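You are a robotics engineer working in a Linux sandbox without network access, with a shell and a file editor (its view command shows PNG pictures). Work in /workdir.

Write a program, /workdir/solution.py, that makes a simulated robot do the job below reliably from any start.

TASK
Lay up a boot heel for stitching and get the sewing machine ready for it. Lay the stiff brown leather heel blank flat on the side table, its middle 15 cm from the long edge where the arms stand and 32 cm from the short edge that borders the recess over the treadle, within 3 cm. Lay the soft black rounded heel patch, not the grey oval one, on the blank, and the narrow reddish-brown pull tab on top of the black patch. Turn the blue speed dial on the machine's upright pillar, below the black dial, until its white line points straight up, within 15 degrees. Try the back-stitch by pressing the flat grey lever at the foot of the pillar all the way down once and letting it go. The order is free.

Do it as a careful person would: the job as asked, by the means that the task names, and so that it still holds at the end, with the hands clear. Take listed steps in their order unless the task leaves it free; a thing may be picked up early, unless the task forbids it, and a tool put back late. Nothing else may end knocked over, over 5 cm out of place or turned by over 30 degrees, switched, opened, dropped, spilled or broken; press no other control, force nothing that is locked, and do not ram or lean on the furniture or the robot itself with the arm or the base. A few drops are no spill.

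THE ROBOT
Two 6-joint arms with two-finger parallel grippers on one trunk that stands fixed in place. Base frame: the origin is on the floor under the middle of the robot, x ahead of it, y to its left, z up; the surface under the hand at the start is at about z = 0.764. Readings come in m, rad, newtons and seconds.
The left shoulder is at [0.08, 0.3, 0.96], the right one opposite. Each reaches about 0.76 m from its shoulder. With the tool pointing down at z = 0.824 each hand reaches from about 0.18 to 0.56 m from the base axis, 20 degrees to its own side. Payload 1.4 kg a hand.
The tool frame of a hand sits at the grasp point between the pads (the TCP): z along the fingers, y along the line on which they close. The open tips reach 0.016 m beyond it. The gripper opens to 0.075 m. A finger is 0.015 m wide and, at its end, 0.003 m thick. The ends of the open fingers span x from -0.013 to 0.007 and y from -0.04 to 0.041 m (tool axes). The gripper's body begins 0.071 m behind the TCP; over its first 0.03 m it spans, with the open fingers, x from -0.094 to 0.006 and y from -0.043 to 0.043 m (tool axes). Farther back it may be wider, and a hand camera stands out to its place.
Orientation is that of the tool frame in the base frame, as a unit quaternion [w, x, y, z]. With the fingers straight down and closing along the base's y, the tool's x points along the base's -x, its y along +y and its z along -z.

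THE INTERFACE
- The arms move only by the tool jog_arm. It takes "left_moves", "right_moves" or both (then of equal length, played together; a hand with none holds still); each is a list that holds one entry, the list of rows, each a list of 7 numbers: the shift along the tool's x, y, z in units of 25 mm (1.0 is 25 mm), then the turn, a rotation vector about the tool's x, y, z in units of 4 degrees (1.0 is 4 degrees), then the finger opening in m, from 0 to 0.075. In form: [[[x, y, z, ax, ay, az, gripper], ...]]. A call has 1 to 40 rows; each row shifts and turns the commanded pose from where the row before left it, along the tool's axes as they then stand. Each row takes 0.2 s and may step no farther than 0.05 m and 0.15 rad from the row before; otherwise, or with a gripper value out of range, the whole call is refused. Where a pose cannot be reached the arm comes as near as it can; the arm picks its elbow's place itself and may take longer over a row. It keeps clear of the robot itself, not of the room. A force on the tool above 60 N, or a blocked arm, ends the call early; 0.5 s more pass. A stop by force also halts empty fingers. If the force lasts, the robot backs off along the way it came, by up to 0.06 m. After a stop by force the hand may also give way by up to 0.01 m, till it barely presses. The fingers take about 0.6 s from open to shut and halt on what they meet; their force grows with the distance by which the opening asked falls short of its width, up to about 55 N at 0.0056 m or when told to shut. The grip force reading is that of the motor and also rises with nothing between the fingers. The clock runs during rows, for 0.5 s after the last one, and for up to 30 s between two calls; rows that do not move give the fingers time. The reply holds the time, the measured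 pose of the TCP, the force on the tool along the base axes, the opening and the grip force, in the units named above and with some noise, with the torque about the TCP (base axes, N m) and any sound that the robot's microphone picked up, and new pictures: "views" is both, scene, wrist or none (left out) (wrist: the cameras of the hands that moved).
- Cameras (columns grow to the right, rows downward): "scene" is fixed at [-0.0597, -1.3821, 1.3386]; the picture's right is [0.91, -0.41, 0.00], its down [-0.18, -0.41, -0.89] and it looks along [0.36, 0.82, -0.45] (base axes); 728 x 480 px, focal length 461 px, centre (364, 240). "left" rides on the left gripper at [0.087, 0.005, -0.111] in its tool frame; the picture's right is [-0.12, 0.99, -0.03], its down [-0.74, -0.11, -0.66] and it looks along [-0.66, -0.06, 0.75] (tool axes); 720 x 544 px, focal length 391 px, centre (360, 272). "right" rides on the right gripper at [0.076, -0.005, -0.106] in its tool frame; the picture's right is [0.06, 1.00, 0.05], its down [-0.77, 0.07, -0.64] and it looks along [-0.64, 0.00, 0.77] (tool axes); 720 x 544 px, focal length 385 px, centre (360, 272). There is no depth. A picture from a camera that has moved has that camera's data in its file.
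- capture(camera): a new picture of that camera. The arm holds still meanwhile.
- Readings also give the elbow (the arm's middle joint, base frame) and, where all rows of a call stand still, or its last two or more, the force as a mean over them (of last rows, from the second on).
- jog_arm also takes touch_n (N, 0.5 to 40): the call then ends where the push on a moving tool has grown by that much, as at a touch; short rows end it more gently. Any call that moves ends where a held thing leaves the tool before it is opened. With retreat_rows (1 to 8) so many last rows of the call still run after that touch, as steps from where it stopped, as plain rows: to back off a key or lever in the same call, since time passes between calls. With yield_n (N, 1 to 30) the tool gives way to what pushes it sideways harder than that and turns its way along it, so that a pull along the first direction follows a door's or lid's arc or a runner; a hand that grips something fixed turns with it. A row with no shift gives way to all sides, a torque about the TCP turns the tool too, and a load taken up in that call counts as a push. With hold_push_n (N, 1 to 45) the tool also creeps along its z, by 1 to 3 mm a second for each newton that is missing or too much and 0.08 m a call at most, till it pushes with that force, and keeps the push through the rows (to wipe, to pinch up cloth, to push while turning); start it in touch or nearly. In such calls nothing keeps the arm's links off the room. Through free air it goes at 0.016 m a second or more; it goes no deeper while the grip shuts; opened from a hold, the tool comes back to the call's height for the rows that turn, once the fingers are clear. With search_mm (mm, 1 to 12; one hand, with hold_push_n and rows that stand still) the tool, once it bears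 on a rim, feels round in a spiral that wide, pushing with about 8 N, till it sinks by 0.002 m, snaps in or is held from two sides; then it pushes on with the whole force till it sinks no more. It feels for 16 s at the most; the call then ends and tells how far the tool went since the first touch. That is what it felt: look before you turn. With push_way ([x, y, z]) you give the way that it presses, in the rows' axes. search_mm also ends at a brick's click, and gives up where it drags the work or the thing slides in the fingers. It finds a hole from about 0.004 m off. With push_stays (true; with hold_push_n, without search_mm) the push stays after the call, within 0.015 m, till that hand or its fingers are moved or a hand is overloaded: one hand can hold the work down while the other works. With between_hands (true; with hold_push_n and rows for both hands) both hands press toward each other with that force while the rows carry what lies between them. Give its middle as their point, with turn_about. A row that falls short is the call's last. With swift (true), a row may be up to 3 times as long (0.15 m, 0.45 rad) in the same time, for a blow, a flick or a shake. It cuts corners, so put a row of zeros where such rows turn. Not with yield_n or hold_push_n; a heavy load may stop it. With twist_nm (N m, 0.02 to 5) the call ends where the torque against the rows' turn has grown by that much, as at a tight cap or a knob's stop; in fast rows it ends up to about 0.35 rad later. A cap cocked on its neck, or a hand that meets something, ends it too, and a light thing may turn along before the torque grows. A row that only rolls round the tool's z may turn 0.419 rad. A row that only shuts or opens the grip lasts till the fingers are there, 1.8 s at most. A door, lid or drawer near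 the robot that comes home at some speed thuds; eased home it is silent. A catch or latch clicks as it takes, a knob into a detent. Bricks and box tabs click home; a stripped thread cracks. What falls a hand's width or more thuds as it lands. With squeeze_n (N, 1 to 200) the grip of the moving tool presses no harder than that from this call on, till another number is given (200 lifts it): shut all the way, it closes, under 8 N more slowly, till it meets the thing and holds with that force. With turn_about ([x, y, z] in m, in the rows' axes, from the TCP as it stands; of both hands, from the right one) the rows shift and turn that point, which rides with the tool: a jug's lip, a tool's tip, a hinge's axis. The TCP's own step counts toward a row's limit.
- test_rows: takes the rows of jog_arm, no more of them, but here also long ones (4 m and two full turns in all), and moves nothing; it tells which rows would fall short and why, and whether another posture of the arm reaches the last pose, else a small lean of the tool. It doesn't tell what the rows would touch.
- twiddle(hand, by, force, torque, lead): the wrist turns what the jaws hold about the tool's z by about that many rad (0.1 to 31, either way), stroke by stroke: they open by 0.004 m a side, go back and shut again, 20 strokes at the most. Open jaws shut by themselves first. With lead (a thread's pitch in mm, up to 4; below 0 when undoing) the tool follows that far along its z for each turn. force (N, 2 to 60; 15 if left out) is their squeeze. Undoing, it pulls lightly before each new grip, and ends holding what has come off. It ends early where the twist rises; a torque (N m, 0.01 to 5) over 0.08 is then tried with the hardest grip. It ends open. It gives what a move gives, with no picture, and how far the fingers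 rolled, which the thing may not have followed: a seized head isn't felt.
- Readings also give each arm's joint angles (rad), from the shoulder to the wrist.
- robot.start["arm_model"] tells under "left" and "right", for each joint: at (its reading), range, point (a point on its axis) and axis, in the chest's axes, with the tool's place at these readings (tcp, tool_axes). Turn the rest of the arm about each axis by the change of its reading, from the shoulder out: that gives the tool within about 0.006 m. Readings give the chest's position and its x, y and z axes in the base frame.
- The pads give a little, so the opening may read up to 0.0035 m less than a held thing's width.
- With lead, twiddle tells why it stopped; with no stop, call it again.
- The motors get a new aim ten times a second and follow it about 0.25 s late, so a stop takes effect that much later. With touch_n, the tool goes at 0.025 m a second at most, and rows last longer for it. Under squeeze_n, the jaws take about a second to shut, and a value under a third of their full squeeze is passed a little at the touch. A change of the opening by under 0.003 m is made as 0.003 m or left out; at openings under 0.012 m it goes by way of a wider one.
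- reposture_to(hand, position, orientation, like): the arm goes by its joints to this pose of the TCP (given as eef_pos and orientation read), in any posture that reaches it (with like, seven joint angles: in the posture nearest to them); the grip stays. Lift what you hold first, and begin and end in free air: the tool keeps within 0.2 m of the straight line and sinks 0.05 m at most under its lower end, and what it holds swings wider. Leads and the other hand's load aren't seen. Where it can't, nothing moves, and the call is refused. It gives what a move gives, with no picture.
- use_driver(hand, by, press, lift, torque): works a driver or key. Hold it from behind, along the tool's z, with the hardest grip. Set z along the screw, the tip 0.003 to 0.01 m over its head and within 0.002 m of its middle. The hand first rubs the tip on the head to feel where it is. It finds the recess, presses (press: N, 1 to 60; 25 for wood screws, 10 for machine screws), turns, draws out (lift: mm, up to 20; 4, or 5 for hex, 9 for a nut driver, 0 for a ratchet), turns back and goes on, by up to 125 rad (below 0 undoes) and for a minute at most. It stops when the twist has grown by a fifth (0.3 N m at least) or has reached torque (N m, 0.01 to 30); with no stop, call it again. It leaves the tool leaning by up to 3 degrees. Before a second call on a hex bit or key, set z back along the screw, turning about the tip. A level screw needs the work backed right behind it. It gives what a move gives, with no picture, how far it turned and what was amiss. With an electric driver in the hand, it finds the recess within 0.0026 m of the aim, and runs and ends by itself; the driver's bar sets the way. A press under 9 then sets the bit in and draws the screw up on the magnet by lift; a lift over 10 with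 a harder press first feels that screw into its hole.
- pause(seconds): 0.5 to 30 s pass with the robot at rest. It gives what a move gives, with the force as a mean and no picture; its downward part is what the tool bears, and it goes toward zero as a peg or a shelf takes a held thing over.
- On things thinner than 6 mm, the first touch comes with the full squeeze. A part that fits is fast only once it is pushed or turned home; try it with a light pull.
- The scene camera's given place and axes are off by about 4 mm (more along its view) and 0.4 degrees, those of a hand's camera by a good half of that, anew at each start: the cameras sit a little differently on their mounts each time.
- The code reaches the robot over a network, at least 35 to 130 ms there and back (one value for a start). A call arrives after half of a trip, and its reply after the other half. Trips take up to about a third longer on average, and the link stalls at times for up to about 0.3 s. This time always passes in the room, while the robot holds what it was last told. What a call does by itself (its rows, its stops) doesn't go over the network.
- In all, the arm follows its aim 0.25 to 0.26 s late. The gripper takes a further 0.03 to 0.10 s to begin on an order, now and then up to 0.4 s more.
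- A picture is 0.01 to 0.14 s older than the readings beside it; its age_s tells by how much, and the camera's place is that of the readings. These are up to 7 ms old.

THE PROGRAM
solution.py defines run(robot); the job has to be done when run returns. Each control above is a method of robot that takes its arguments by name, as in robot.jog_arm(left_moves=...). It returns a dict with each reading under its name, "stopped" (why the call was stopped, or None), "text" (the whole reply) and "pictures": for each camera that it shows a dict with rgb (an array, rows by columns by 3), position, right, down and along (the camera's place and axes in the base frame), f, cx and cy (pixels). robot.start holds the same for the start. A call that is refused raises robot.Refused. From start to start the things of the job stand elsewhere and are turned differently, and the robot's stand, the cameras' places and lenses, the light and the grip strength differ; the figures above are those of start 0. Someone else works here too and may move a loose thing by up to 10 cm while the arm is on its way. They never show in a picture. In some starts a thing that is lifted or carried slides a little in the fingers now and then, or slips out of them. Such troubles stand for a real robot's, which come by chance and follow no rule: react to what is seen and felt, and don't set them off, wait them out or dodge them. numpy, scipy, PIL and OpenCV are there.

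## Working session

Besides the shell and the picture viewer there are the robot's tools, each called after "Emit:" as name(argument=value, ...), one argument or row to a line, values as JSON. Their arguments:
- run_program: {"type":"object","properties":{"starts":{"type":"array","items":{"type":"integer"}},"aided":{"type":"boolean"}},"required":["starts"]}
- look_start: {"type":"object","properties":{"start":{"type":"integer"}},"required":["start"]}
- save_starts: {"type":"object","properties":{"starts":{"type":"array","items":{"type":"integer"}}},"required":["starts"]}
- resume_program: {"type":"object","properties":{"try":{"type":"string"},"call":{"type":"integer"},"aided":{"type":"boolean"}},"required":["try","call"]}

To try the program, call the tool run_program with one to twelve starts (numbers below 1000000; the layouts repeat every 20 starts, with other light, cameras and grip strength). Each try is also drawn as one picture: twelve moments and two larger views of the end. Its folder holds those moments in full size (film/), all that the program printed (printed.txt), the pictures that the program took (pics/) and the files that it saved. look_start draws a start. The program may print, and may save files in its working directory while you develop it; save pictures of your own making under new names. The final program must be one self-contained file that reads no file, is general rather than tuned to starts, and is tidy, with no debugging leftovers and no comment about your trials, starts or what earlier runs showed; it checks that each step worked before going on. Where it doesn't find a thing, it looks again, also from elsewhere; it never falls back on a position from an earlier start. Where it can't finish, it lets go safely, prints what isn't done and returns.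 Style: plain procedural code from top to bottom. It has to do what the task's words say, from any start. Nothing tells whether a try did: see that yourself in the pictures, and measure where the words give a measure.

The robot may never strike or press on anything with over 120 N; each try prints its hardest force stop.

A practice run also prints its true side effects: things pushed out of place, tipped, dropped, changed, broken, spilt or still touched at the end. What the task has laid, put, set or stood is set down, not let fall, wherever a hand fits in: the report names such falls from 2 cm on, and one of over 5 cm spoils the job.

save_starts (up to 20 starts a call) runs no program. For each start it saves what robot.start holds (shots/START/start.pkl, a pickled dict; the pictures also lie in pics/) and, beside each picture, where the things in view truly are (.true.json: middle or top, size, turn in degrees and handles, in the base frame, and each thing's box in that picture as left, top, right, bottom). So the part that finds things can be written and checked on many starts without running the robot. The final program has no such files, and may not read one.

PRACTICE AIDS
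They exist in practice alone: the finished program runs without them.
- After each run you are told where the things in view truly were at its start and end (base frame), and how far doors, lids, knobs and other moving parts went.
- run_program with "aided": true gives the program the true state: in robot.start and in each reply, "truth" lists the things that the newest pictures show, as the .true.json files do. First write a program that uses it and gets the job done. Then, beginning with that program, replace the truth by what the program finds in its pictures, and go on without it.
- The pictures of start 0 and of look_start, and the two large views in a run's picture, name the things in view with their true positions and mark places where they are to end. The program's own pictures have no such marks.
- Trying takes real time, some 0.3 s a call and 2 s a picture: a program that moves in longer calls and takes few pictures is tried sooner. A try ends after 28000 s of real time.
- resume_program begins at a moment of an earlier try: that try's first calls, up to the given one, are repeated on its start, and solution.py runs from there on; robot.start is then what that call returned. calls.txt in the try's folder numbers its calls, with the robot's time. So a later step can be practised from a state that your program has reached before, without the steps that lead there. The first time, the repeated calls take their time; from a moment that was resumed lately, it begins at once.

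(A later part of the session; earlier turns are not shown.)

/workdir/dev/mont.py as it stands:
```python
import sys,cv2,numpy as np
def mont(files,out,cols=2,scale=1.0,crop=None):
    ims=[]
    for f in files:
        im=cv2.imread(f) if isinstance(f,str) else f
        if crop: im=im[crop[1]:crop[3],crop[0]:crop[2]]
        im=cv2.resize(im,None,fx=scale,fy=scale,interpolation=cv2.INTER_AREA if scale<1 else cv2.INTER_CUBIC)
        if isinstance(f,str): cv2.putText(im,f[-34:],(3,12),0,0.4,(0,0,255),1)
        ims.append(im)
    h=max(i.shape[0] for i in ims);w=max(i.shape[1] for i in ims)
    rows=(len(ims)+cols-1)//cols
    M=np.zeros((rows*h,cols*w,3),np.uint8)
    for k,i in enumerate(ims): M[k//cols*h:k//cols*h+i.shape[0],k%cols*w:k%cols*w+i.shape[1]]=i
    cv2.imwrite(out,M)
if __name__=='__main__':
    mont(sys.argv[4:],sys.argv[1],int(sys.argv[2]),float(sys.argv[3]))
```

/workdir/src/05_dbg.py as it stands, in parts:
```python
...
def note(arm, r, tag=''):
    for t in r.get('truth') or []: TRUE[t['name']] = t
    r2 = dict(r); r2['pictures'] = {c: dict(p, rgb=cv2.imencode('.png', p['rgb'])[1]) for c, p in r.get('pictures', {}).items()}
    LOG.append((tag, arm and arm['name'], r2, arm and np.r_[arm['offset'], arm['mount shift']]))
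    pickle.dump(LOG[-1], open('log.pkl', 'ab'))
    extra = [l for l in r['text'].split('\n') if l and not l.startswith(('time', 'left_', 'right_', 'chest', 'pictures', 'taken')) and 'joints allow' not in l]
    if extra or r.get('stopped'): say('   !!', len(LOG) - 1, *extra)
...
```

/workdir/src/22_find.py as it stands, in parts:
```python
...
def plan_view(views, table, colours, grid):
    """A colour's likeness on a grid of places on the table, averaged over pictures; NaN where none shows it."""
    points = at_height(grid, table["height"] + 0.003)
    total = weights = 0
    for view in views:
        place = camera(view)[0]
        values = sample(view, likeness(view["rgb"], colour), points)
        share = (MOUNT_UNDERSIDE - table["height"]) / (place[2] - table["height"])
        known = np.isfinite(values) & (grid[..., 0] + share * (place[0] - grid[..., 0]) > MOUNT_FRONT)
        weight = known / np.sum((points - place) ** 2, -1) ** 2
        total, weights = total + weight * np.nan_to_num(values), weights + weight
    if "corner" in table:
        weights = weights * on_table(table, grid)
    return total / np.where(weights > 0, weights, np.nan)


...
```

```bash
cd /workdir && cat src/30_job.py
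```

```text
# ---------------------------------------------------------------- getting one's bearings

def get_bearings(right, left):
    """Calibrate both arms; return the table's frame and where the pieces lie."""
    park(left)
    views = []
    for shift in ([0.0, 0.0, 0.0], [-0.01, 0.05, 0.01], [-0.01, -0.05, 0.01]):
        views += survey(right, TABLE_VIEWS, np.array(shift))
        find_fingers(right, views)
        table = {"height": calibrate([right], views, 0.76)}
        if table["height"] is not None:
            fit, corner, yaw = search(views, table, {"white": 1.0}, TABLE_EDGES, range(-15, 16),
                                      (0.19, 0.14), (0.14, 0.2))
            say('corner %.2f' % fit, corner, np.degrees(yaw), 'goal', corner + spin(GOAL, yaw))  #DBG
            if fit > 0.4:
                break
    else:
        raise Trouble("the side table's edges were not found")
    table.update(corner=np.r_[corner, table["height"]], yaw=yaw)
    spots = {name: locate(views, table, name) or hunt(right, table, name) for name in PIECES}
    park(right)
    left_views = list(survey(left, PIECE_VIEWS + PILLAR_VIEWS[-1:], table["corner"], yaw))
    find_fingers(left, left_views)
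    say('mount', right['mount shift'] * 1000, left['mount shift'] * 1000)  #DBG
    if calibrate([left], views + left_views, table["height"]) is None:
        set_zero_errors(left, np.zeros(6))
    return table, spots


def hunt(arm, table, name):
    """Look for a piece all over the side table."""
    for shift in ([0.0, 0.03, 0.0], [-0.02, -0.04, 0.01]):
        spot = locate(list(survey(arm, TABLE_VIEWS, np.array(shift))), table, name)
        if spot:
            return spot
    raise Trouble(f"the {name} is nowhere to be seen")


# ---------------------------------------------------------------- the machine

def sight_dial(arm, table):
    for view in survey(arm, PILLAR_VIEWS, table["corner"], table["yaw"]):
        seen = find_dial(view, table)
        if seen:
            return seen
    raise Trouble("the speed dial was not found")


def set_dial(arm, table):
    """Turn the speed dial stroke by stroke until a picture shows its line pointing up."""
    inward, level_hand = turn(UP * table["yaw"])[:, 0], aim(table["yaw"], 1.45)
    face, angle = sight_dial(arm, table)
    for attempt in range(6):
        roll = np.clip(angle / 2, -0.55, 0.55) if attempt == 0 else 0.0
        axes = turn(inward * roll) @ level_hand
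        move(arm, face - 0.05 * inward, axes, 0.015)
        seen = find_dial(look(arm), table)
        face, angle = seen or sight_dial(arm, table)
        tell('speed')  #DBG
        if abs(angle) < np.radians(5 + attempt):
            table["dial"] = face
            return
        if not seen:
            continue
        hold = face + 0.009 * inward
        arm["opening"] = 0.05
        move(arm, hold - axes[:, 2] * FINGERTIP[2], axes, 0.006)
        if 0.018 < fingers(arm, 0.0) < 0.034:
            show('grip', arm)  #DBG
            axes = turn(inward * np.clip(roll - 1.1 * angle, -0.6, 0.6)) @ level_hand
            move(arm, hold - axes[:, 2] * FINGERTIP[2], axes, 0.007)
        fingers(arm, 0.05)
        move(arm, face - 0.04 * inward, axes, 0.01)
        fingers(arm, WIDE)
    raise Trouble("the speed dial's line does not come to point up")


def try_lever(arm, table):
    """Press the back-stitch lever's free end down to its stop with shut fingers, and let it come up again."""
    frame, axes = turn(UP * table["yaw"]), aim(table["yaw"], 0.65)
    face = table["dial"] if "dial" in table else sight_dial(arm, table)[0]
    around = face + frame @ LEVER_FROM_DIAL
    for shift in ([-0.02, 0.0, 0.06], [-0.05, -0.03, 0.07], [-0.05, 0.02, 0.07]):
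        move(arm, around + frame @ shift, axes)
        mark = find_lever(look(arm), around)
        if mark is not None:
            break
    else:
        raise Trouble("the back-stitch lever was not found")
    touch = np.r_[(mark - axes[:, 2] * FINGERTIP[2])[:2], mark[2] + TIP_DROP]
    fingers(arm, 0.0)
    move(arm, touch + 0.012 * UP, axes, 0.01)
    move(arm, touch - 0.004 * UP, axes, 0.005)
    travels = []
    for push in range(5, 51, 5):  # the spring gives way to each rise of the push; the stop does not
        sink(arm, touch[:2], axes, push, touch[2] - LEVER_TRAVEL - 0.025)
        travels.append(touch[2] - tool(arm)[0][2])
        say('lever push', push, 'travel %.1f' % (travels[-1] * 1000), (tool(arm)[0] - touch)[:2] * 1000, arm['reply']['left_force'])  #DBG
        if len(travels) > 2 and travels[-1] - travels[-3] < 0.003 and travels[-1] > 0.8 * LEVER_TRAVEL:
            break
    else:
        raise Trouble("the back-stitch lever does not go all the way down")
    move(arm, touch + 0.04 * UP, axes, 0.008)
    fingers(arm, WIDE)
    move(arm, touch + frame @ [-0.12, -0.05, 0.08], axes)


# ---------------------------------------------------------------- laying up the heel

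def leans(xy):
    """Leans of the tool, the best for this spot first: tips in near the arms, tips out far from them."""
    best = np.clip(3 * (xy[0] - 0.36), -0.45, 0.4)
    return sorted(np.radians(range(-27, 37, 3)), key=lambda lean: abs(lean - best))


def look_down(arm, table, xy, distance):
    """A picture of a spot on the table from this far along the tool's axis; an empty list if out of reach."""
    for yaw in table["yaw"] + np.radians([0, 30, -30, 60]):
        for lean in leans(xy):
            axes = aim(yaw, lean)
            place = np.r_[xy, table["height"]] - distance * axes[:, 2]
            if fits(arm, place, axes):
                move(arm, place, axes)
                return [look(arm)]
    return []


def update_spots(arm, table, spots, xy):
    """Look at a spot and find anew each piece that was last known to be near it."""
    missing = [name for name in PIECES if np.linalg.norm(spots[name]["xy"] - xy) < 0.07]
    for shift, distance in (([0, 0], 0.09), ([-0.03, 0.04], 0.16), ([0.04, -0.04], 0.16)):
        views = look_down(arm, table, xy + shift, distance) if missing else []
        for name in list(missing) if views else []:
            spot = locate(views, table, name, xy, 0.14)
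            if spot:
                spots[name] = spot
                missing.remove(name)
    for name in missing:
        spots[name] = hunt(arm, table, name)


def lies_on(spot, base, slack):
    """Whether a piece lies squarely on the middle of another."""
    along, across = abs(spin(spot["xy"] - base["xy"], -base["yaw"]))
    return along < 0.016 * slack and across < 0.011 * slack and abs(half_turn(spot["yaw"] - base["yaw"])) < 0.4 * slack


def crowds(name, spot, other, other_spot):
    """Whether two pieces at these spots overlap or leave no room for a finger between them."""
    boxes = [((1000 * place["xy"]).tolist(), (np.ptp(PIECES[piece]["outline"], axis=0) + [-6.0, 9.0]).tolist(),
              float(np.degrees(place["yaw"]))) for piece, place in ((name, spot), (other, other_spot))]
    return cv2.rotatedRectangleIntersection(*boxes)[0] != cv2.INTERSECT_NONE


def free_spots(table, spots, name):
    """Spots on the clear middle of the side table where a piece can be put down, the nearest first."""
    places = [{"xy": table["corner"][:2] + spin((x, y), table["yaw"]), "yaw": table["yaw"]}
              for x in (0.16, 0.22, 0.28) for y in (-0.1, -0.16, -0.22, -0.32, -0.42)]
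    places = [place for place in places if np.linalg.norm(place["xy"] - spots[name]["xy"]) > 0.05
              and not any(crowds(name, place, other, spots[other]) for other in PIECES if other != name)]
    return sorted(places, key=lambda place: np.linalg.norm(place["xy"] - spots[name]["xy"]))


def choose_hand(arms, table, source, target):
    """An arm and a lean with which a piece can be both taken and laid, or None."""
    for arm in arms:
        for lean in leans(source["xy"]):
            if all(fits(arm, np.r_[spot["xy"], table["height"] + height], aim(spot["yaw"], lean))
                   for height in (0.02, 0.045) for spot in (source, target)):
                return arm, lean
    return None


def next_move(table, spots, slack):
    """The piece to move next, where to, and the piece that it is to lie on there; None once the stack is right."""
    blank, patch, tab = (spots[name] for name in PIECES)
    goal = {"xy": table["corner"][:2] + spin(GOAL, table["yaw"]), "yaw": table["yaw"]}
    patch_done = lies_on(patch, blank, slack)
    tab_done = patch_done and lies_on(tab, patch, slack)
    loose = [name for name, done in ((PATCH, patch_done), (TAB, tab_done)) if not done]
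    in_the_way = any(crowds(name, spots[name], BLANK, spot) for name in loose for spot in (goal, blank))
    if np.linalg.norm(blank["xy"] - goal["xy"]) > 0.012 * slack and not in_the_way:
        return BLANK, goal, None
    if not patch_done and (crowds(TAB, tab, PATCH, patch) or crowds(TAB, tab, BLANK, blank)):
        return TAB, free_spots(table, spots, TAB)[0], None
    if not patch_done:
        return PATCH, blank, BLANK
    if not tab_done:
        return TAB, patch, PATCH
    return None


def take(arm, table, spots, name, lean):
    """Grip a piece by its long edges. Returns the TCP's level there, or None if the piece is not where it was."""
    piece, before = PIECES[name], spots[name]
    move(arm, np.r_[before["xy"], table["height"] + 0.043], aim(before["yaw"], lean), 0.02)
    spot = locate([look(arm)], table, name, before["xy"], 0.02, 0.45)
    if spot is None or not lies_on(spot, before, 1):
        return None
    spots[name], axes = spot, aim(spot["yaw"], lean)
    touch = max(spot["level"] - 0.003, table["height"]) + TIP_DROP
    arm["opening"] = piece["opening"]
    move(arm, np.r_[spot["xy"], touch + 0.012], axes, 0.005)
    move(arm, np.r_[spot["xy"], touch - 0.003], axes, 0.003)
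    sink(arm, spot["xy"], axes, 4, touch - 0.015)
    level = tool(arm)[0][2]
    say('touch %.1f vs seen, %.1f vs table' % (1000 * (level - touch), 1000 * (level - table['height'] - TIP_DROP)))  #DBG
    fingers(arm, 0.0)
    show('grip', arm, np.r_[spot["xy"], level], axes)  #DBG
    check_hold(arm, name)
    return level


def check_hold(arm, name):
    least, most = PIECES[name]["held"]
    if not least < gap(arm) < most:
        raise Trouble(f"the {name} is not in the fingers")


def lay(arm, table, name, target, base, lean, level):
    """Carry the held piece low over the table and set it down, on the base piece if there is one."""
    piece = PIECES[name]
    place, axes = tool(arm)
    move(arm, np.r_[place[:2], level + piece["lift"]], axes, 0.005)
    check_hold(arm, name)
    move(arm, np.r_[target["xy"], level + piece["lift"]], aim(target["yaw"], lean), 0.014)
    check_hold(arm, name)
    seen = locate([look(arm)], table, base, target["xy"], 0.014, 0.3) if base else target
    if seen and base:
        seen = dict(target, xy=(seen["xy"] + target["xy"]) / 2)
    if seen:
        place, axes = np.r_[seen["xy"], level + piece["lay"]], aim(seen["yaw"], lean)
    else:
        print(f"The {base} is no longer there; putting the {name} back.")
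        move(arm, np.r_[place[:2], level + piece["lift"]], axes, 0.014)
        place[2] = level + 0.004
    move(arm, place, axes, 0.004)
    for opening in np.arange(gap(arm) + 0.014, piece["opening"] - 0.006, 0.014):
        fingers(arm, opening)
    fingers(arm, piece["opening"])
    move(arm, np.r_[place[:2], level + 0.028], axes, 0.008)
    fingers(arm, WIDE)


def lay_up_heel(right, left, table, spots):
    """Move one piece at a time, looking at the outcome of each move, until the stack lies at the goal."""
    for count in range(20):
        job = next_move(table, spots, 1.0 if count < 3 else 1.25 if count < 8 else 1.6)
        if job is None:
            return
        name, target, base = job
        hand = choose_hand((right, left), table, spots[name], target)
        for stop in [] if hand else free_spots(table, spots, name):
            hand = choose_hand([right], table, stop, target) and choose_hand((right, left), table, spots[name], stop)
            if hand:
                target, base = stop, None
                break
        if not hand:
            raise Trouble(f"the {name} is out of reach")
        arm, lean = hand
        say('==', count, name, '->', target['xy'], base, arm['name'], 'lean %.0f' % np.degrees(lean))  #DBG
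        if arm is left:
            park(right)
        try:
            level = take(arm, table, spots, name, lean)
            if level is not None:
                lay(arm, table, name, target, base, lean, level)
        except Trouble as trouble:
            print(f"Trying again: {trouble}.")
            say('TROUBLE', trouble)  #DBG
            xy = tool(arm)[0][:2]
            back_off(arm)
        else:
            xy = tool(arm)[0][:2]
        park(left)
        riders = [other for other in PIECES if name == BLANK and lies_on(spots[other], spots[BLANK], 3)]
        for moved in {name, *riders}:
            spots[moved] = dict(spots[moved], xy=xy)
        update_spots(right, table, spots, xy)
        if base and np.linalg.norm(spots[base]["xy"] - xy) >= 0.07:
            update_spots(right, table, spots, spots[base]["xy"])
    raise Trouble("the pieces do not stay where they are laid")


# ---------------------------------------------------------------- the job

def attempt(step, arms, tries, *arguments):
    """Carry out a step; after trouble, let go, back off and try again. Returns success and the step's result."""
    troubles = (Trouble, arms[0]["robot"].Refused)
    for _ in range(tries):
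        try:
            return True, step(*arms, *arguments)
        except troubles as trouble:
            print(f"Trouble: {trouble}.")
            say('TROUBLE', trouble)  #DBG
        for arm in arms:
            try:
                back_off(arm)
            except troubles as trouble:
                print(f"Trouble in backing off: {trouble}.")
    return False, None


def run(robot):
    note(None, robot.start, 'start')  #DBG
    right, left = make_arm(robot, "right"), make_arm(robot, "left")
    done = dict.fromkeys(["setting the speed dial", "trying the back-stitch", "laying up the heel"], False)
    found, bearings = attempt(get_bearings, [right, left], 2)
    if found:
        table, spots = bearings
        done["setting the speed dial"] = attempt(set_dial, [left], 2, table)[0]
        done["trying the back-stitch"] = attempt(try_lever, [left], 2, table)[0]
        attempt(park, [left], 2)
        done["laying up the heel"] = attempt(lay_up_heel, [right, left], 2, table, spots)[0]
    for arm in (left, right):
        attempt(park, [arm], 2)
    undone = [step for step in done if not done[step]]
    print("Not done: " + ", ".join(undone) + "." if undone else "All done.")
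```

```bash
cd /workdir && sed -i 's/likeness(view\["rgb"\], colour), points)/likeness(view["rgb"], colours), points)/' src/22_find.py && cat > dev/build.py <<'E'
import sys,re,dis,builtins
final=len(sys.argv)>1 and sys.argv[1]=='final'
parts=['00_head','02_const']+([] if final else ['05_dbg'])+['10_arm','20_see','22_find','24_machine','30_job']
s=''.join(open(f'/workdir/src/{p}.py').read() for p in parts)
if final: s=''.join(l for l in s.splitlines(True) if not l.rstrip().endswith('#DBG'))
else: s+=''.join(open(f).read() for f in sys.argv[1:])
code=compile(s,'solution.py','exec')
g={};exec(code,g)
used=set()
def walk(c):
    for i in dis.get_instructions(c):
        if i.opname in('LOAD_GLOBAL','LOAD_NAME'):
            used.add(i.argval)
            if i.argval not in g and not hasattr(builtins,i.argval): print('UNDEFINED',i.argval,'in',c.co_name)
    for k in c.co_consts:
        if hasattr(k,'co_code'): walk(k)
walk(code)
if final: print('unused:',[k for k in g if k not in used and not k.startswith('__') and k!='run'], 'long lines:',[i+1 for i,l in enumerate(s.splitlines()) if len(l)>120])
open('/workdir/solution.py','w').write(s);print(len(s.splitlines()),'lines')
E
python3 dev/build.py final; python3 dev/build.py; cat dev/o.sh; cat dev/lg.py; cat dev/ds.py
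```

```text
unused: [] long lines: []
883 lines
938 lines
#!/bin/bash
sed -E "s/[][',]//g; s/ +/ /g; s/([ =-])0\./\1./g; s/ dr=.* F=/ F=/; s/ gf=.*//; s/ gap=.07[45][0-9]?//; s/([0-9]\.[0-9])[0-9]+/\1/g" "$@" | cut -c1-170
import pickle,cv2,sys,numpy as np
sys.path.insert(0,'/workdir/dev')
from mont import mont
def load(run):
    f=open(run+'/log.pkl','rb');L=[]
    while True:
        try: L.append(pickle.load(f))
        except EOFError: break
    return L
def pics(L):
    for i,(tag,name,r,off) in enumerate(L):
        for c,p in r['pictures'].items():
            yield i,c,dict(p,rgb=cv2.imdecode(p['rgb'],1)),r,off
if __name__=='__main__':
    run,cols,scale=sys.argv[1],int(sys.argv[2]),float(sys.argv[3]);sel=sys.argv[4:]
    ims=[]
    for i,c,p,r,off in pics(load(run)):
        ok=not sel or any((int(s.split('-')[0])<=i<=int(s.split('-')[-1])) for s in sel)
        if ok:
            im=p['rgb'][...,::-1].copy();cv2.putText(im,f'{i}',(5,int(16/scale)),0,0.6/scale,(0,0,255),int(1/scale)+1);ims.append(im)
    mont(ims,'/tmp/m.png',cols,scale)
# offline access to logged runs with the program's own functions
import sys,glob,os,pickle
sys.path.insert(0,'/workdir/dev')
import lg
for f in ['00_head','02_const','10_arm','20_see','22_find','24_machine']:
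    if os.path.exists(f'/workdir/src/{f}.py'): exec(compile(open(f'/workdir/src/{f}.py').read(),f,'exec'))
np.set_printoptions(precision=2,suppress=True,linewidth=200)
def say(*a): 
    if os.environ.get('V'): print(*a)
def note(*a): pass
def against(*a): return ""
class Rb: pass
ARM=None
RUNS=sorted(glob.glob('/workdir/runs/009_*'))
def load(run):
    L=lg.load(run);rb=Rb();rb.start=L[0][2]
    arms={n:make_arm(rb,n) for n in ('left','right')};T={};V=[]
    for i,(tag,name,r,off) in enumerate(L):
        for t in r.get('truth') or []: T[t['name']]=t
        for c,p in r['pictures'].items():
            if c=='scene': continue
            V.append(dict(i=i,tag=tag,name=c,pic=dict(p,rgb=cv2.imdecode(p['rgb'],1)),joints=np.array(r[c+'_joint angles'])[JOINTS],T=dict(T),r=r))
    return arms,V
def tr(T,name): return next(t for n,t in T.items() if name in n)
def views(arms,V,name,tags):
    out=[]
    for v in V:
        if v['name']==name and v['tag'].startswith(tags):
            arms[name]['joints']=v['joints'];w=make_view(arms[name],v['pic']);w.update(T=v['T'],tag=v['tag'],i=v['i'],raw=v['pic']['rgb']);out.append(w)
    return out
def prep(run):
    arms,V=load(run);W={}
    for n in arms:
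        W[n]=views(arms,V,n,('start','survey'));find_fingers(arms[n],W[n])
    h=calibrate(list(arms.values()),W['right']+W['left'],0.76)
    return arms,V,W,h
def cached(run):
    f='/tmp/prep_'+os.path.basename(run)+'.pkl'
    arms,V=load(run);W={n:views(arms,V,n,('start','survey')) for n in arms}
    if not os.path.exists(f):
        a,_,_,h=prep(run);pickle.dump(({n:{k:a[n][k] for k in ('offset','shift','mount shift','hand mask')} for n in a},h),open(f,'wb'))
    a,h=pickle.load(open(f,'rb'))
    for n in a: arms[n].update(a[n])
    return arms,V,W,h
def frame(V):
    T=V[-1]['T'];y=np.radians(tr([v for v in V if any('blank' in n for n in v['T'])][0]['T'],'blank')['yaw']);o=np.array(tr(T,'reverse')['pivot']);o[2]=tr(T,'blank')['foot_top_z'][0];return o,y,turn(UP*y)
def ortho(w,h,o=np.zeros(3),y=0,xr=(0.08,0.76),yr=(-0.62,0.4),cell=0.002):
    g=np.stack(np.meshgrid(np.arange(*xr,cell),np.arange(*yr,cell)),-1);g=spin(g,y)+o[:2]
    return cv2.remap(np.uint8(np.clip(w['rgb'][...,::-1]*220,0,255))*~w['arm']['hand mask'][...,None],np.float32(project(w,np.dstack([g,np.full(g.shape[:2],h)]))),None,1)
```

Emit:
run_program(
  starts=[204,202],
  aided=true,
)

```text
start 204: the program ran to its end; ended at 276 s after 139 calls; force stops 0; side effects: none; picture: runs/012_start204/film.png
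truly, at the start (base frame, m): speed dial middle [0.584, 0.178, 0.938], turned to 55.0 degrees (shut -60.0, open 60.0); reverse lever middle [0.549, 0.234, 0.84], turned to -0.0 degrees (shut 0.0, open 14.0); flat heel counter blank middle [0.441, 0.075, 0.765], turned 0.0 degrees; front of the side table top [0.281, -0.539, 0.763], turned -90.0 degrees; black heel patch middle [0.483, 0.002, 0.764], its own corners [[0.439, 0.031, 0.764], [0.44, -0.028, 0.764], [0.526, -0.02, 0.764], [0.526, 0.024, 0.764]], 100% lying open; brown pull tab middle [0.494, -0.208, 0.764], its own corners [[0.432, -0.195, 0.764], [0.432, -0.222, 0.764], [0.557, -0.221, 0.764], [0.557, -0.194, 0.764]], 100% lying open; grey toe patch middle [0.256, -0.42, 0.764], its own corners [[0.21, -0.391, 0.764], [0.216, -0.457, 0.764], [0.3, -0.438, 0.764], [0.296, -0.393, 0.764]], 100% lying open; stitch length dial middle [0.583, 0.208, 1.023], turned to 0.0 degrees (shut -60.0, open 60.0); boot buckle middle [0.634, -0.388, 0.825], turned -53.0 degrees; spare boot upper middle [0.698, -0.423, 0.791], its own corners [[0.443, -0.377, 0.768], [0.454, -0.625, 0.764], [0.952, -0.478, 0.764], [0.825, -0.276, 0.764]], 93% lying open; green winder key middle [0.621, -0.082, 0.822], slid to -0.0 (shut 0.0, open 0.002); boot buckle middle [0.714, -0.339, 0.829], turned -69.0 degrees; power switch middle [0.567, 0.164, 1.126], turned to 12.0 degrees (shut -12.0, open 12.0); black bobbin middle [0.587, 0.069, 0.772], turned -89.0 degrees; empty bobbin middle [0.629, 0.07, 0.772], turned -89.0 degrees; grey bobbin middle [0.588, 0.031, 0.772], turned -89.0 degrees
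truly, at the end (base frame, m): speed dial middle [0.584, 0.178, 0.938], turned to -4.9 degrees (shut -60.0, open 60.0); reverse lever middle [0.549, 0.234, 0.84], turned to -0.0 degrees (shut 0.0, open 14.0); flat heel counter blank middle [0.289, -0.132, 0.765], turned -1.0 degrees; front of the side table top [0.281, -0.539, 0.763], turned -90.0 degrees; black heel patch middle [0.286, -0.135, 0.768], its own corners [[0.244, -0.104, 0.768], [0.242, -0.163, 0.768], [0.329, -0.158, 0.768], [0.33, -0.114, 0.768]], 100% lying open; brown pull tab middle [0.288, -0.137, 0.77], its own corners [[0.226, -0.121, 0.77], [0.225, -0.148, 0.77], [0.35, -0.152, 0.769], [0.351, -0.126, 0.77]], 100% lying open; grey toe patch middle [0.256, -0.42, 0.764], its own corners [[0.21, -0.391, 0.764], [0.216, -0.457, 0.764], [0.3, -0.438, 0.764], [0.296, -0.393, 0.764]], 100% lying open; boot buckle middle [0.634, -0.388, 0.825], turned -53.0 degrees; stitch length dial middle [0.583, 0.208, 1.023], turned to 0.0 degrees (shut -60.0, open 60.0); black buckle strap middle [0.527, -0.688, 0.764], its own corners [[0.447, -0.674, 0.764], [0.447, -0.703, 0.764], [0.608, -0.7, 0.764], [0.608, -0.674, 0.764]], 100% lying open; spare boot upper middle [0.698, -0.423, 0.791], its own corners [[0.443, -0.377, 0.768], [0.454, -0.625, 0.764], [0.952, -0.478, 0.764], [0.825, -0.276, 0.764]], 93% lying open; boot upper at the machine middle [0.59, 0.674, 0.781], its own corners [[0.358, 0.726, 0.709], [0.356, 0.475, 0.722], [0.842, 0.614, 0.768], [0.717, 0.819, 0.764]], 93% lying open; power switch middle [0.567, 0.164, 1.126], turned to 12.0 degrees (shut -12.0, open 12.0); boot buckle middle [0.714, -0.339, 0.829], turned -69.0 degrees; winder spindle middle [0.634, -0.142, 0.824], turned to 0.0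 degrees (shut 0.0, open 360.0); tan test scrap middle [0.498, -0.778, 0.764], its own corners [[0.456, -0.737, 0.764], [0.449, -0.81, 0.764], [0.541, -0.814, 0.764], [0.547, -0.751, 0.764]], 100% lying open
truly, parts that move: speed dial turns from -60 (shut) to 60 (open) degrees: 55 at the start, -4.9 to 55 on the way, -4.9 at the end; reverse lever turns from 0 (shut) to 14 (open) degrees: -0 at the start, -0 to 14 on the way, -0 at the end; stitch length dial turns from -60 (shut) to 60 (open) degrees: 0 at the start, 0 to 0 on the way, 0 at the end; green winder key slides from 0 (shut) to 2 (open) mm: -0 at the start, -0 to -0 on the way, -0 at the end; power switch turns from -12 (shut) to 12 (open) degrees: 12 at the start, 12 to 12 on the way, 12 at the end; winder spindle turns from 0 (shut) to 360 (open) degrees: 0 at the start, 0 to 0 on the way, 0 at the end; hook cover turns from 0 (shut) to 120 (open) degrees: -0 at the start, -0 to -0 on the way, -0 at the end; roller foot turns from 0 (shut) to 360 (open) degrees: -0 at the start, -0 to -0 on the way, -0 at the end
All done.

start 202: the program ran to its end; ended at 262 s after 152 calls; force stops 0; side effects: none; picture: runs/012_start202/film.png
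truly, at the start (base frame, m): speed dial middle [0.609, 0.238, 0.944], turned to 55.0 degrees (shut -60.0, open 60.0); reverse lever middle [0.569, 0.291, 0.845], turned to -0.0 degrees (shut 0.0, open 14.0); flat heel counter blank middle [0.366, -0.071, 0.77], turned 6.0 degrees; front of the side table top [0.379, -0.505, 0.768], turned -84.0 degrees; black heel patch middle [0.526, 0.053, 0.769], its own corners [[0.48, 0.078, 0.769], [0.486, 0.019, 0.769], [0.571, 0.036, 0.769], [0.567, 0.079, 0.769]], 100% lying open; brown pull tab middle [0.558, -0.155, 0.769], its own corners [[0.494, -0.148, 0.769], [0.497, -0.175, 0.769], [0.622, -0.161, 0.769], [0.619, -0.135, 0.769]], 100% lying open; grey toe patch middle [0.342, -0.389, 0.769], its own corners [[0.293, -0.364, 0.769], [0.306, -0.43, 0.769], [0.388, -0.403, 0.769], [0.379, -0.359, 0.769]], 100% lying open; stitch length dial middle [0.605, 0.268, 1.028], turned to 0.0 degrees (shut -60.0, open 60.0); boot buckle middle [0.715, -0.32, 0.831], turned -48.0 degrees; power switch middle [0.593, 0.223, 1.131], turned to 12.0 degrees (shut -12.0, open 12.0); red bobbin dish middle [0.65, 0.083, 0.775], turned -70.0 degrees; knee lifter middle [0.546, 0.35, 0.568], turned to -0.0 degrees (shut 0.0, open 14.0); empty bobbin middle [0.669, 0.09, 0.777], turned -70.0 degrees; red bobbin middle [0.643, 0.04, 0.777], turned -70.0 degrees; winder spindle middle [0.69, -0.075, 0.83], turned to 0.0 degrees (shut 0.0, open 360.0); spare boot upper middle [0.782, -0.348, 0.796], its own corners [[0.524, -0.328, 0.774], [0.56, -0.574, 0.77], [1.04, -0.378, 0.77], [0.894, -0.189, 0.769]], 93% lying open
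truly, at the end (base frame, m): speed dial middle [0.609, 0.238, 0.944], turned to -4.3 degrees (shut -60.0, open 60.0); reverse lever middle [0.569, 0.291, 0.845], turned to -0.0 degrees (shut 0.0, open 14.0); flat heel counter blank middle [0.358, -0.104, 0.77], turned 6.0 degrees; front of the side table top [0.379, -0.505, 0.768], turned -84.0 degrees; black heel patch middle [0.362, -0.101, 0.773], its own corners [[0.316, -0.076, 0.773], [0.322, -0.135, 0.773], [0.407, -0.118, 0.773], [0.402, -0.075, 0.773]], 100% lying open; brown pull tab middle [0.361, -0.1, 0.775], its own corners [[0.298, -0.092, 0.775], [0.301, -0.119, 0.775], [0.425, -0.107, 0.775], [0.422, -0.08, 0.775]], 100% lying open; grey toe patch middle [0.342, -0.389, 0.769], its own corners [[0.293, -0.364, 0.769], [0.306, -0.43, 0.769], [0.388, -0.403, 0.769], [0.379, -0.359, 0.769]], 100% lying open; stitch length dial middle [0.605, 0.268, 1.028], turned to 0.0 degrees (shut -60.0, open 60.0); hook cover middle [0.615, 0.593, 0.934], turned to -0.0 degrees (shut 0.0, open 120.0); power switch middle [0.593, 0.223, 1.131], turned to 12.0 degrees (shut -12.0, open 12.0); boot upper at the machine middle [0.566, 0.733, 0.786], its own corners [[0.33, 0.762, 0.714], [0.353, 0.512, 0.728], [0.822, 0.698, 0.773], [0.678, 0.89, 0.769]], 93% lying open; black buckle strap middle [0.639, -0.629, 0.769], its own corners [[0.557, -0.623, 0.769], [0.56, -0.651, 0.769], [0.72, -0.633, 0.769], [0.717, -0.607, 0.769]], 100% lying open; boot buckle middle [0.715, -0.32, 0.831], turned -48.0 degrees
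truly, parts that move: speed dial turns from -60 (shut) to 60 (open) degrees: 55 at the start, -4.3 to 55 on the way, -4.3 at the end; reverse lever turns from 0 (shut) to 14 (open) degrees: -0 at the start, -0 to 14 on the way, -0 at the end; stitch length dial turns from -60 (shut) to 60 (open) degrees: 0 at the start, 0 to 0 on the way, 0 at the end; power switch turns from -12 (shut) to 12 (open) degrees: 12 at the start, 12 to 12 on the way, 12 at the end; knee lifter turns from 0 (shut) to 14 (open) degrees: -0 at the start, -0 to -0 on the way, -0 at the end; winder spindle turns from 0 (shut) to 360 (open) degrees: 0 at the start, 0 to 0 on the way, 0 at the end; green winder key slides from 0 (shut) to 2 (open) mm: -0 at the start, -0 to -0 on the way, -0 at the end; hook cover turns from 0 (shut) to 120 (open) degrees: -0 at the start, -0 to -0 on the way, -0 at the end
Trouble: the left arm stopped: stopped in row 1 (left hand): the arm was blocked (hand on something outside); the commanded pose is now the measured one.
Trouble: the left arm stopped: stopped in row 1 (left hand): the arm was blocked (hand on something outside); the commanded pose is now the measured one.
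Not done: trying the back-stitch.
```

```bash
cd /workdir && dev/o.sh runs/012_start202/out.txt
```

```text
calibrate 6 5 2 worst 3.4 . .3 .1 .4 .4 -1.2 z .7663
corner .63 .176 .2 6.0 goal .3586 -.1026
 found heel blank fit .77 .366 -.068 4.0 level 3.0 err . 3. 6.0
 found black patch fit .85 .524 .054 4.0 level 3.0 err -2. 1. 
 found pull tab fit .84 .556 -.154 -172.0 level 3.0 err -2. 1. 
mount 1.2 1.3 -2.3 6.0 .7422 -3.2
calibrate 6 8 4 3 worst 3.5 .1 .5 .2 3.8 1.1 3. z .7670
dial 432.2 -5.9 174.5 fit .020 angle 55.6 centroid 56.3
#33 move p=.5562 .2338 .9387 dp=-.6 -.3 -2.2 F=-3.1 1.6 1.3
dial 431.8 -9.4 175.1 fit .030 angle 54.0 centroid 53.0
 true speed centre=.609 .238 .944 now=55.0
#35 move p=.5992 .2345 .9444 dp=-.4 .4 1.3 F=-7.7 .8 2.5 gap=.0499
#36 grip p=.5992 .2358 .9419 F=-4. .7 1.3 gap=.0256
#37 move p=.5993 .2385 .9419 dp=-.1 2.5 -1.2 F=-3.1 -.4 3.6 gap=.0256
#39 move p=.5672 .2317 .9381 dp= .6 .2 -3.4 F= 3.7 .3 -2.1 gap=.0496
#41 move p=.5567 .2319 .9418 dp=-. 1.4 .3 F= .2 1.5 -2.5
dial 429.8 -8.9 174.7 fit .027 angle -4.0 centroid -3.7
 true speed centre=.609 .238 .944 now=-4.3
lever contrast 2.0 -4. 1. .
#46 move p=.5315 .3609 .8799 dp=-1.2 2.3 .4 F= . -.6 2.6 gap=.0
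#47 move p=.5315 .3579 .8639 dp=-1.2 -.7 .4 F=-1.3 .9 2.1 gap=.0
 !! 56 heard: thud
lever push 5 travel 37.7 -1.3 -2.8 -4.6 .0 8.9
lever push 10 travel 40.3 -2.5 -.9163 -5.2 -.7 14.5
lever push 15 travel 43.3 -4.4 -1.7 -3.7 -1.8 20.9
lever push 20 travel 50.8 -8.5 -.3096 -6.6 -.6 26.7
lever push 25 travel 53.4 -9.4 -1.2 -9.3 -1.0 32.9
lever push 30 travel 54.1 -9.5 -2.3 -2.4 -.3 37.1
 !! 67 stops so far: 1 stopped in row 1 (left hand): the arm was blocked (hand on something outside); the commanded pose is now the measured one
TROUBLE the left arm stopped: stopped in row 1 (left hand): the arm was blocked (hand on something outside); the commanded pose is now the measured one
 !! 68 stops so far: 1
 !! 69 stops so far: 1
#69 move p=.4833 .3818 .8624 dp= -6.9 3.8 -16.8 F= 2.7 1.3 -1.2
 !! 70 stops so far: 1
#70 resync p=.4831 .3828 .8624 dp=-.2 1. . F=-2.2 .2 -1.6
 !! 71 stops so far: 1
lever contrast 2.0 -3.5 -2. . 
 !! 73 stops so far: 1
 !! 74 stops so far: 1
#74 move p=.5321 .3563 .8795 dp=-1.1 .7 -. F=-2.4 -.3 2.1 gap=.0001
 !! 75 stops so far: 1
#75 move p=.5332 .3554 .8638 dp=-. -.3 .3 F=-2.1 . 3.2 gap=.0001
 !! 76 stops so far: 1
 !! 77 stops so far: 1
 !! 78 stops so far: 1
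 !! 79 stops so far: 1
 !! 80 stops so far: 1
 !! 81 stops so far: 1
 !! 82 stops so far: 1
 !! 83 heard: thud stops so far: 1
 !! 84 stops so far: 1
lever push 5 travel 38.5 -1.0 -1.3 -3.4 -.4 10.8
 !! 85 stops so far: 1
lever push 10 travel 39.5 -1.2 -1.1 .3 .3 16.7
 !! 86 stops so far: 1
 !! 87 stops so far: 1
lever push 15 travel 42.3 -3.2 -1.6 -2.6 1.1 20.7
 !! 88 stops so far: 1
 !! 89 stops so far: 1
 !! 90 stops so far: 1
lever push 20 travel 48.5 -5.5 -.214 -7.0 -.4 24.7
 !! 91 stops so far: 1
 !! 92 stops so far: 1
lever push 25 travel 52.5 -8.3 -.4765 -3.6 -.3 32.4
 !! 93 stops so far: 1
 !! 94 stops so far: 1
lever push 30 travel 53.7 -8.5 -.5038 -5.3 -.8 38.2
 !! 95 stops so far: 2 stopped in row 1 (left hand): the arm was blocked (hand on something outside); the commanded pose is now the measured one
TROUBLE the left arm stopped: stopped in row 1 (left hand): the arm was blocked (hand on something outside); the commanded pose is now the measured one
 !! 96 stops so far: 2
 !! 97 stops so far: 2
#97 move p=.4856 .3769 .8635 dp= -7. 2.3 -16.4 F= 3.8 .6 -1.
 !! 98 stops so far: 2
#98 resync p=.486 .3773 .8638 dp=.4 .4 .2 F=-1.5 .6 1.1
 !! 99 stops so far: 2
== 0 heel blank -> .3586 -.1026 None right lean 0
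 !! 100 stops so far: 2
 found heel blank fit .95 .3645 -.0687 6.1 level 5.6 err -1.5 2.3 6.0
 !! 102 stops so far: 2
#102 move p= .3615 -.0676 .797 dp=-2.9 1.1 -1.4 F=-1.8 . 1.7
 !! 103 stops so far: 2
#103 move p= .36 -.067 .7858 dp=-4.4 1.6 2.4 F=-2. -2.4 2.
 !! 104 stops so far: 2
 !! 105 stops so far: 2
#105 sink 4 p= .3605 -.0672 .7846 dp=-4. 1.4 . F=-1.5 -2.1 7.1
touch -1.8 vs seen .9 vs table
 !! 106 stops so far: 2
#106 grip p= .3605 -.0667 .7846 dp=-4. 2. . F=-.3 .3 7.2 gap=.064
 !! 107 stops so far: 2
#107 move p= .3546 -.0666 .7973 dp=-5.9 .1 -3.3 F= 2.5 1.2 -2.4 gap=.064
 !! 108 stops so far: 2
#108 move p= .3534 -.1029 .7967 dp=-5.3 -.4 -3.9 F= 3.8 3.4 -2.3 gap=.064
 !! 109 stops so far: 2
#109 move p= .3524 -.1026 .7854 dp=-6.2 -.1 -.2 F=-3.9 -1.5 1.1 gap=.064
 !! 110 stops so far: 2
 !! 111 stops so far: 2
#111 move p= .3533 -.103 .8098 dp=-5.4 -.5 -2.8 F=-1.3 -1. -2.
 !! 112 stops so far: 2
 !! 113 stops so far: 2
 found heel blank fit .98 .357 -.1013 6.4 level 5.4 err -1. 2.7 6.0
== 1 black patch -> .357 -.1013 heel blank right lean 30
 !! 115 stops so far: 2
 found black patch fit .87 .5236 .0561 6.2 level 6.7 err -2.4 3.1 
 !! 117 stops so far: 2
#117 move p=.5186 .058 .8005 dp=-5. 1.9 1.1 F=-5.4 -5.4 1.6
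 !! 118 stops so far: 2
#118 move p=.5182 .058 .7879 dp=-5.4 1.9 3.4 F=-7.2 -6.1 .7
 !! 119 stops so far: 2
 !! 120 stops so far: 2
#120 sink 4 p=.5171 .0584 .7857 dp=-6.5 2.3 -.8 F=-6.3 -5.3 5.6
touch -1.8 vs seen 1.9 vs table
 !! 121 stops so far: 2
#121 grip p=.5176 .0597 .7855 dp=-6.1 3.6 -.2 F=-2.9 -1.6 6.2 gap=.0089
 !! 122 stops so far: 2
#122 move p=.5116 .0587 .7958 dp=-6. -1. -6.9 F= 1.3 1.9 -3. gap=.0089
 !! 123 stops so far: 2
#123 move p= .352 -.0995 .8003 dp=-5. 1.8 -2.4 F= 2.6 2.7 -1. gap=.0089
 found heel blank fit .73 .3568 -.1028 6.4 level 6.3 err -1.2 1.2 6.0
 !! 125 stops so far: 2
#125 move p= .3534 -.1014 .7932 dp=-3.5 .7 -1.5 F=-.4 -.3 2.4 gap=.0089
 !! 126 stops so far: 2
 !! 127 stops so far: 2
 !! 128 stops so far: 2
 !! 129 stops so far: 2
 !! 130 stops so far: 2
 !! 131 stops so far: 2
#131 move p= .3519 -.1024 .8119 dp=-5. -.4 -1.8 F=-.7 -.1 -2.4
 !! 132 stops so far: 2
 !! 133 stops so far: 2
 found heel blank fit .72 .3575 -.1031 6.3 level 4.3 err -.5 .9 6.0
 found black patch fit .93 .3605 -.1001 6.1 level 8.1 err -.5 .9 
== 2 pull tab -> .3605 -.1001 black patch right lean 24
 !! 135 stops so far: 2
 found pull tab fit .93 .5582 -.1549 -174.1 level 3.0 err .2 .1 
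 !! 137 stops so far: 2
#137 move p= .5545 -.1536 .7969 dp=-3.8 1.2 1.1 F=-3.8 -.3 1.8 gap=.0451
 !! 138 stops so far: 2
#138 move p= .5533 -.1535 .7851 dp=-4.9 1.3 4.3 F=-7.2 -1.7 2.7 gap=.0451
 !! 139 stops so far: 2
#139 sink 4 p= .5532 -.1536 .7846 dp=-5.1 1.3 -.4 F=.4 . 3.5 gap=.0451
touch .9 vs seen .9 vs table
 !! 140 stops so far: 2
#140 grip p= .5528 -.1518 .7837 dp=-5.4 3.1 -.9 F=-2.4 -.6 5.9 gap=.01
 !! 141 stops so far: 2
#141 move p= .5481 -.1505 .8083 dp=-4.8 1.3 -3.3 F= . -1. -2.3 gap=.0102
 !! 142 stops so far: 2
#142 move p= .3555 -.1008 .8087 dp=-5. -.7 -3. F= 3.2 2.6 -1.1 gap=.0102
 found black patch fit .59 .3604 -.0985 6.3 level 9.1 err -.6 2.5 
 !! 144 stops so far: 2
#144 move p= .3552 -.0998 .7931 dp=-5.2 -.5 -2.6 F=-3.2 -.9 3.1 gap=.0102
 !! 145 stops so far: 2
 !! 146 stops so far: 2
 !! 147 stops so far: 2
 !! 148 stops so far: 2
#148 move p= .3537 -.0996 .8106 dp=-6.7 -.3 -2.1 F= .1 .4 -3.1 gap=.0453
 !! 149 stops so far: 2
 !! 150 stops so far: 2
 found heel blank fit .62 .3572 -.1029 6.3 level 5.4 err -.8 1.1 6.0
 found black patch fit .70 .3609 -.0999 5.7 level 8.4 err -1.1 1.1 
 found pull tab fit .81 .3598 -.099 -174.9 level 11.4 err -1.2 1. 
 !! 152 stops so far: 2
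```

View /workdir/runs/012_start202/film.png

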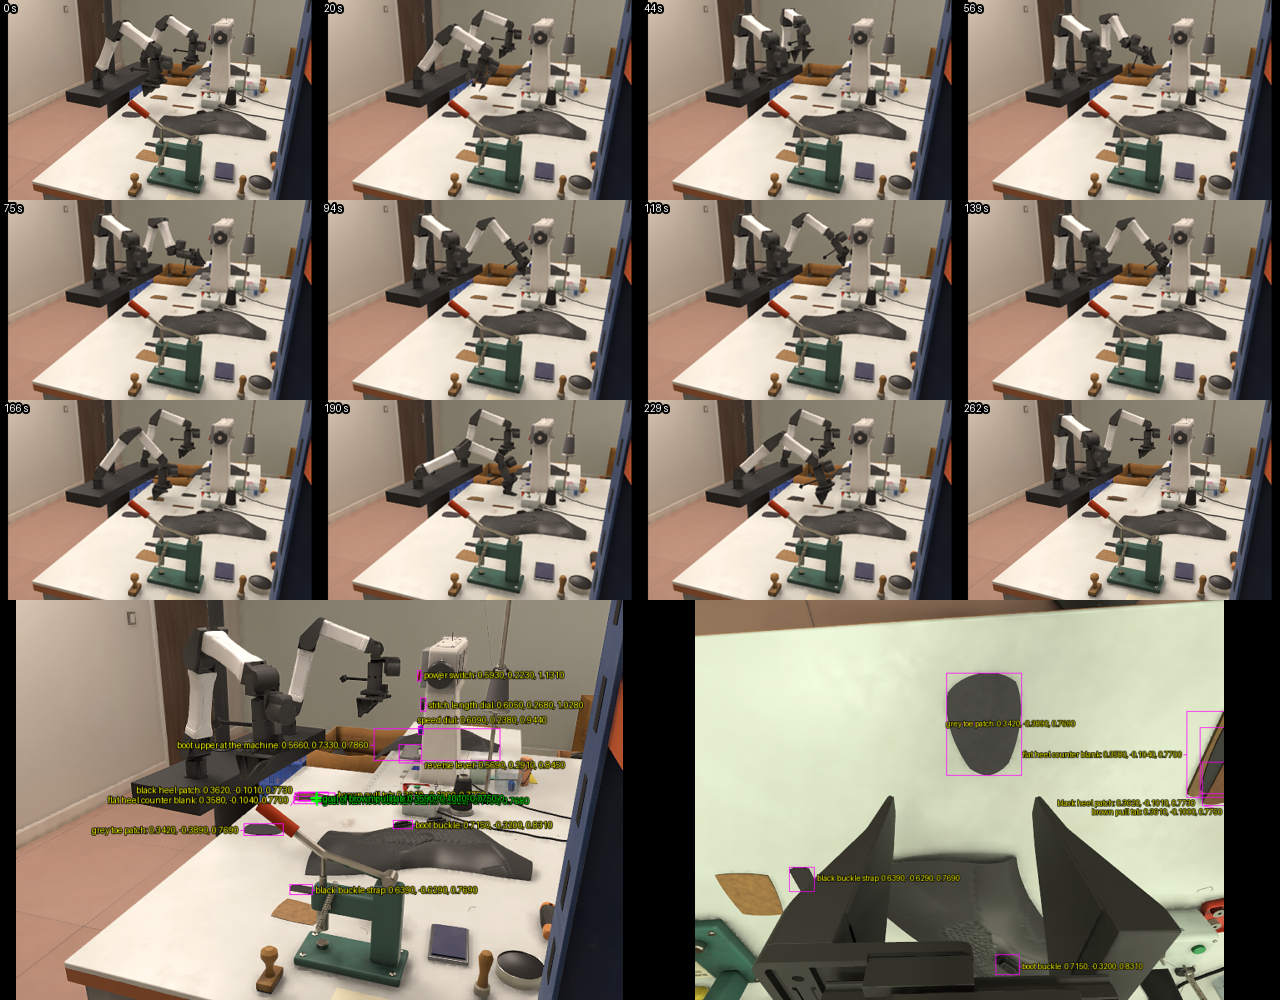

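```bash
cd /workdir && sed -i "s/and 'joints allow' not in l\]/and 'joints allow' not in l and 'stops so far' not in l]/" src/05_dbg.py && dev/o.sh runs/012_start204/out.txt | grep -n -i -E "lever|thud|TROUBLE|==|found|!!"; grep -i -E "lever|thud" runs/010_start204/out.txt | head -20; ls runs | head -40; grep -i -E "lever|thud" runs/008*/out.txt | cut -c1-200 | head -40
```

```text
3: found heel blank fit .91 .438 .078 .0 level 3.0 err -3. 3. .0
4: found black patch fit .96 .48 .004 .0 level 3.0 err -3. 2. 
5: found pull tab fit .91 .492 -.206 -180.0 level 3.0 err -2. 2. 
19:lever contrast 2.1 -1. . .
22:lever push 5 travel 6.4 -.4483 .392 -3.7 -.3 8.2
23:lever push 10 travel 28.4 -1.8 .03 -2.3 -.7 14.1
24: !! 58 heard: thud
25:lever push 15 travel 38.8 -3.4 -1.1 -4.7 -.4 21.0
26:lever push 20 travel 46.0 -8.5 -1.9 -6.2 -.8 26.8
27:lever push 25 travel 47.1 -9.6 -2.9 -7.3 -.8 34.2
28:lever push 30 travel 47.5 -10.5 -.7604 -13.0 -.8 38.5
30:== 0 heel blank -> .2884 -.1366 None left lean 3
31: found heel blank fit .98 .4401 .0739 .6 level 5.4 err -.9 -1.1 .0
41: found heel blank fit .77 .2839 -.1313 -.7 level 7.2 err -5.1 .7 -1.0
42:== 1 black patch -> .4212 .0211 None right lean 21
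43: found black patch fit .95 .4785 .0059 1.0 level 5.8 err -4.5 3.9 
53: found black patch fit .99 .4209 .0167 -.9 level 6.0 err -3.1 1.7 
54:== 2 black patch -> .2839 -.1313 heel blank right lean 0
55: found black patch fit .97 .4204 .0165 -.7 level 6.8 err -3.6 1.5 
63: found heel blank fit .76 .2874 -.1321 -.8 level 5.5 err -1.6 -.1 -1.0
66: found heel blank fit .63 .2855 -.1325 -1.5 level 5.3 err -3.5 -.5 -1.0
67: found black patch fit .80 .2824 -.1351 -1.3 level 11.0 err -3.6 -.1 
68:== 3 pull tab -> .2824 -.1351 black patch right lean 0
69: found pull tab fit .88 .4917 -.2081 -179.4 level 4.2 err -2.3 -.1 
77: found black patch fit .60 .2838 -.1334 -1.4 level 11.0 err -2.2 1.6 
80: found heel blank fit .56 .2842 -.1325 -1.0 level 6.7 err -4.8 -.5 -1.0
81: found black patch fit .68 .2825 -.135 -1.4 level 11.0 err -3.5 . 
82: found pull tab fit .74 .2784 -.1371 -181.8 level 21.7 err -9.6 -.1 
lever contrast 2.05 [3.5 3.  0. ]
lever travel 28.5
003_start1
004_start1
005_start19
005_start2
005_start5
006_start2
007_start2
008_start2
009_start101
009_start103
009_start104
009_start108
009_start112
009_start113
009_start115
009_start116
009_start117
009_start119
010_start204
011_start202
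011_start204
011_start216
012_start202
012_start204
   !! 9 None heard: thud
```

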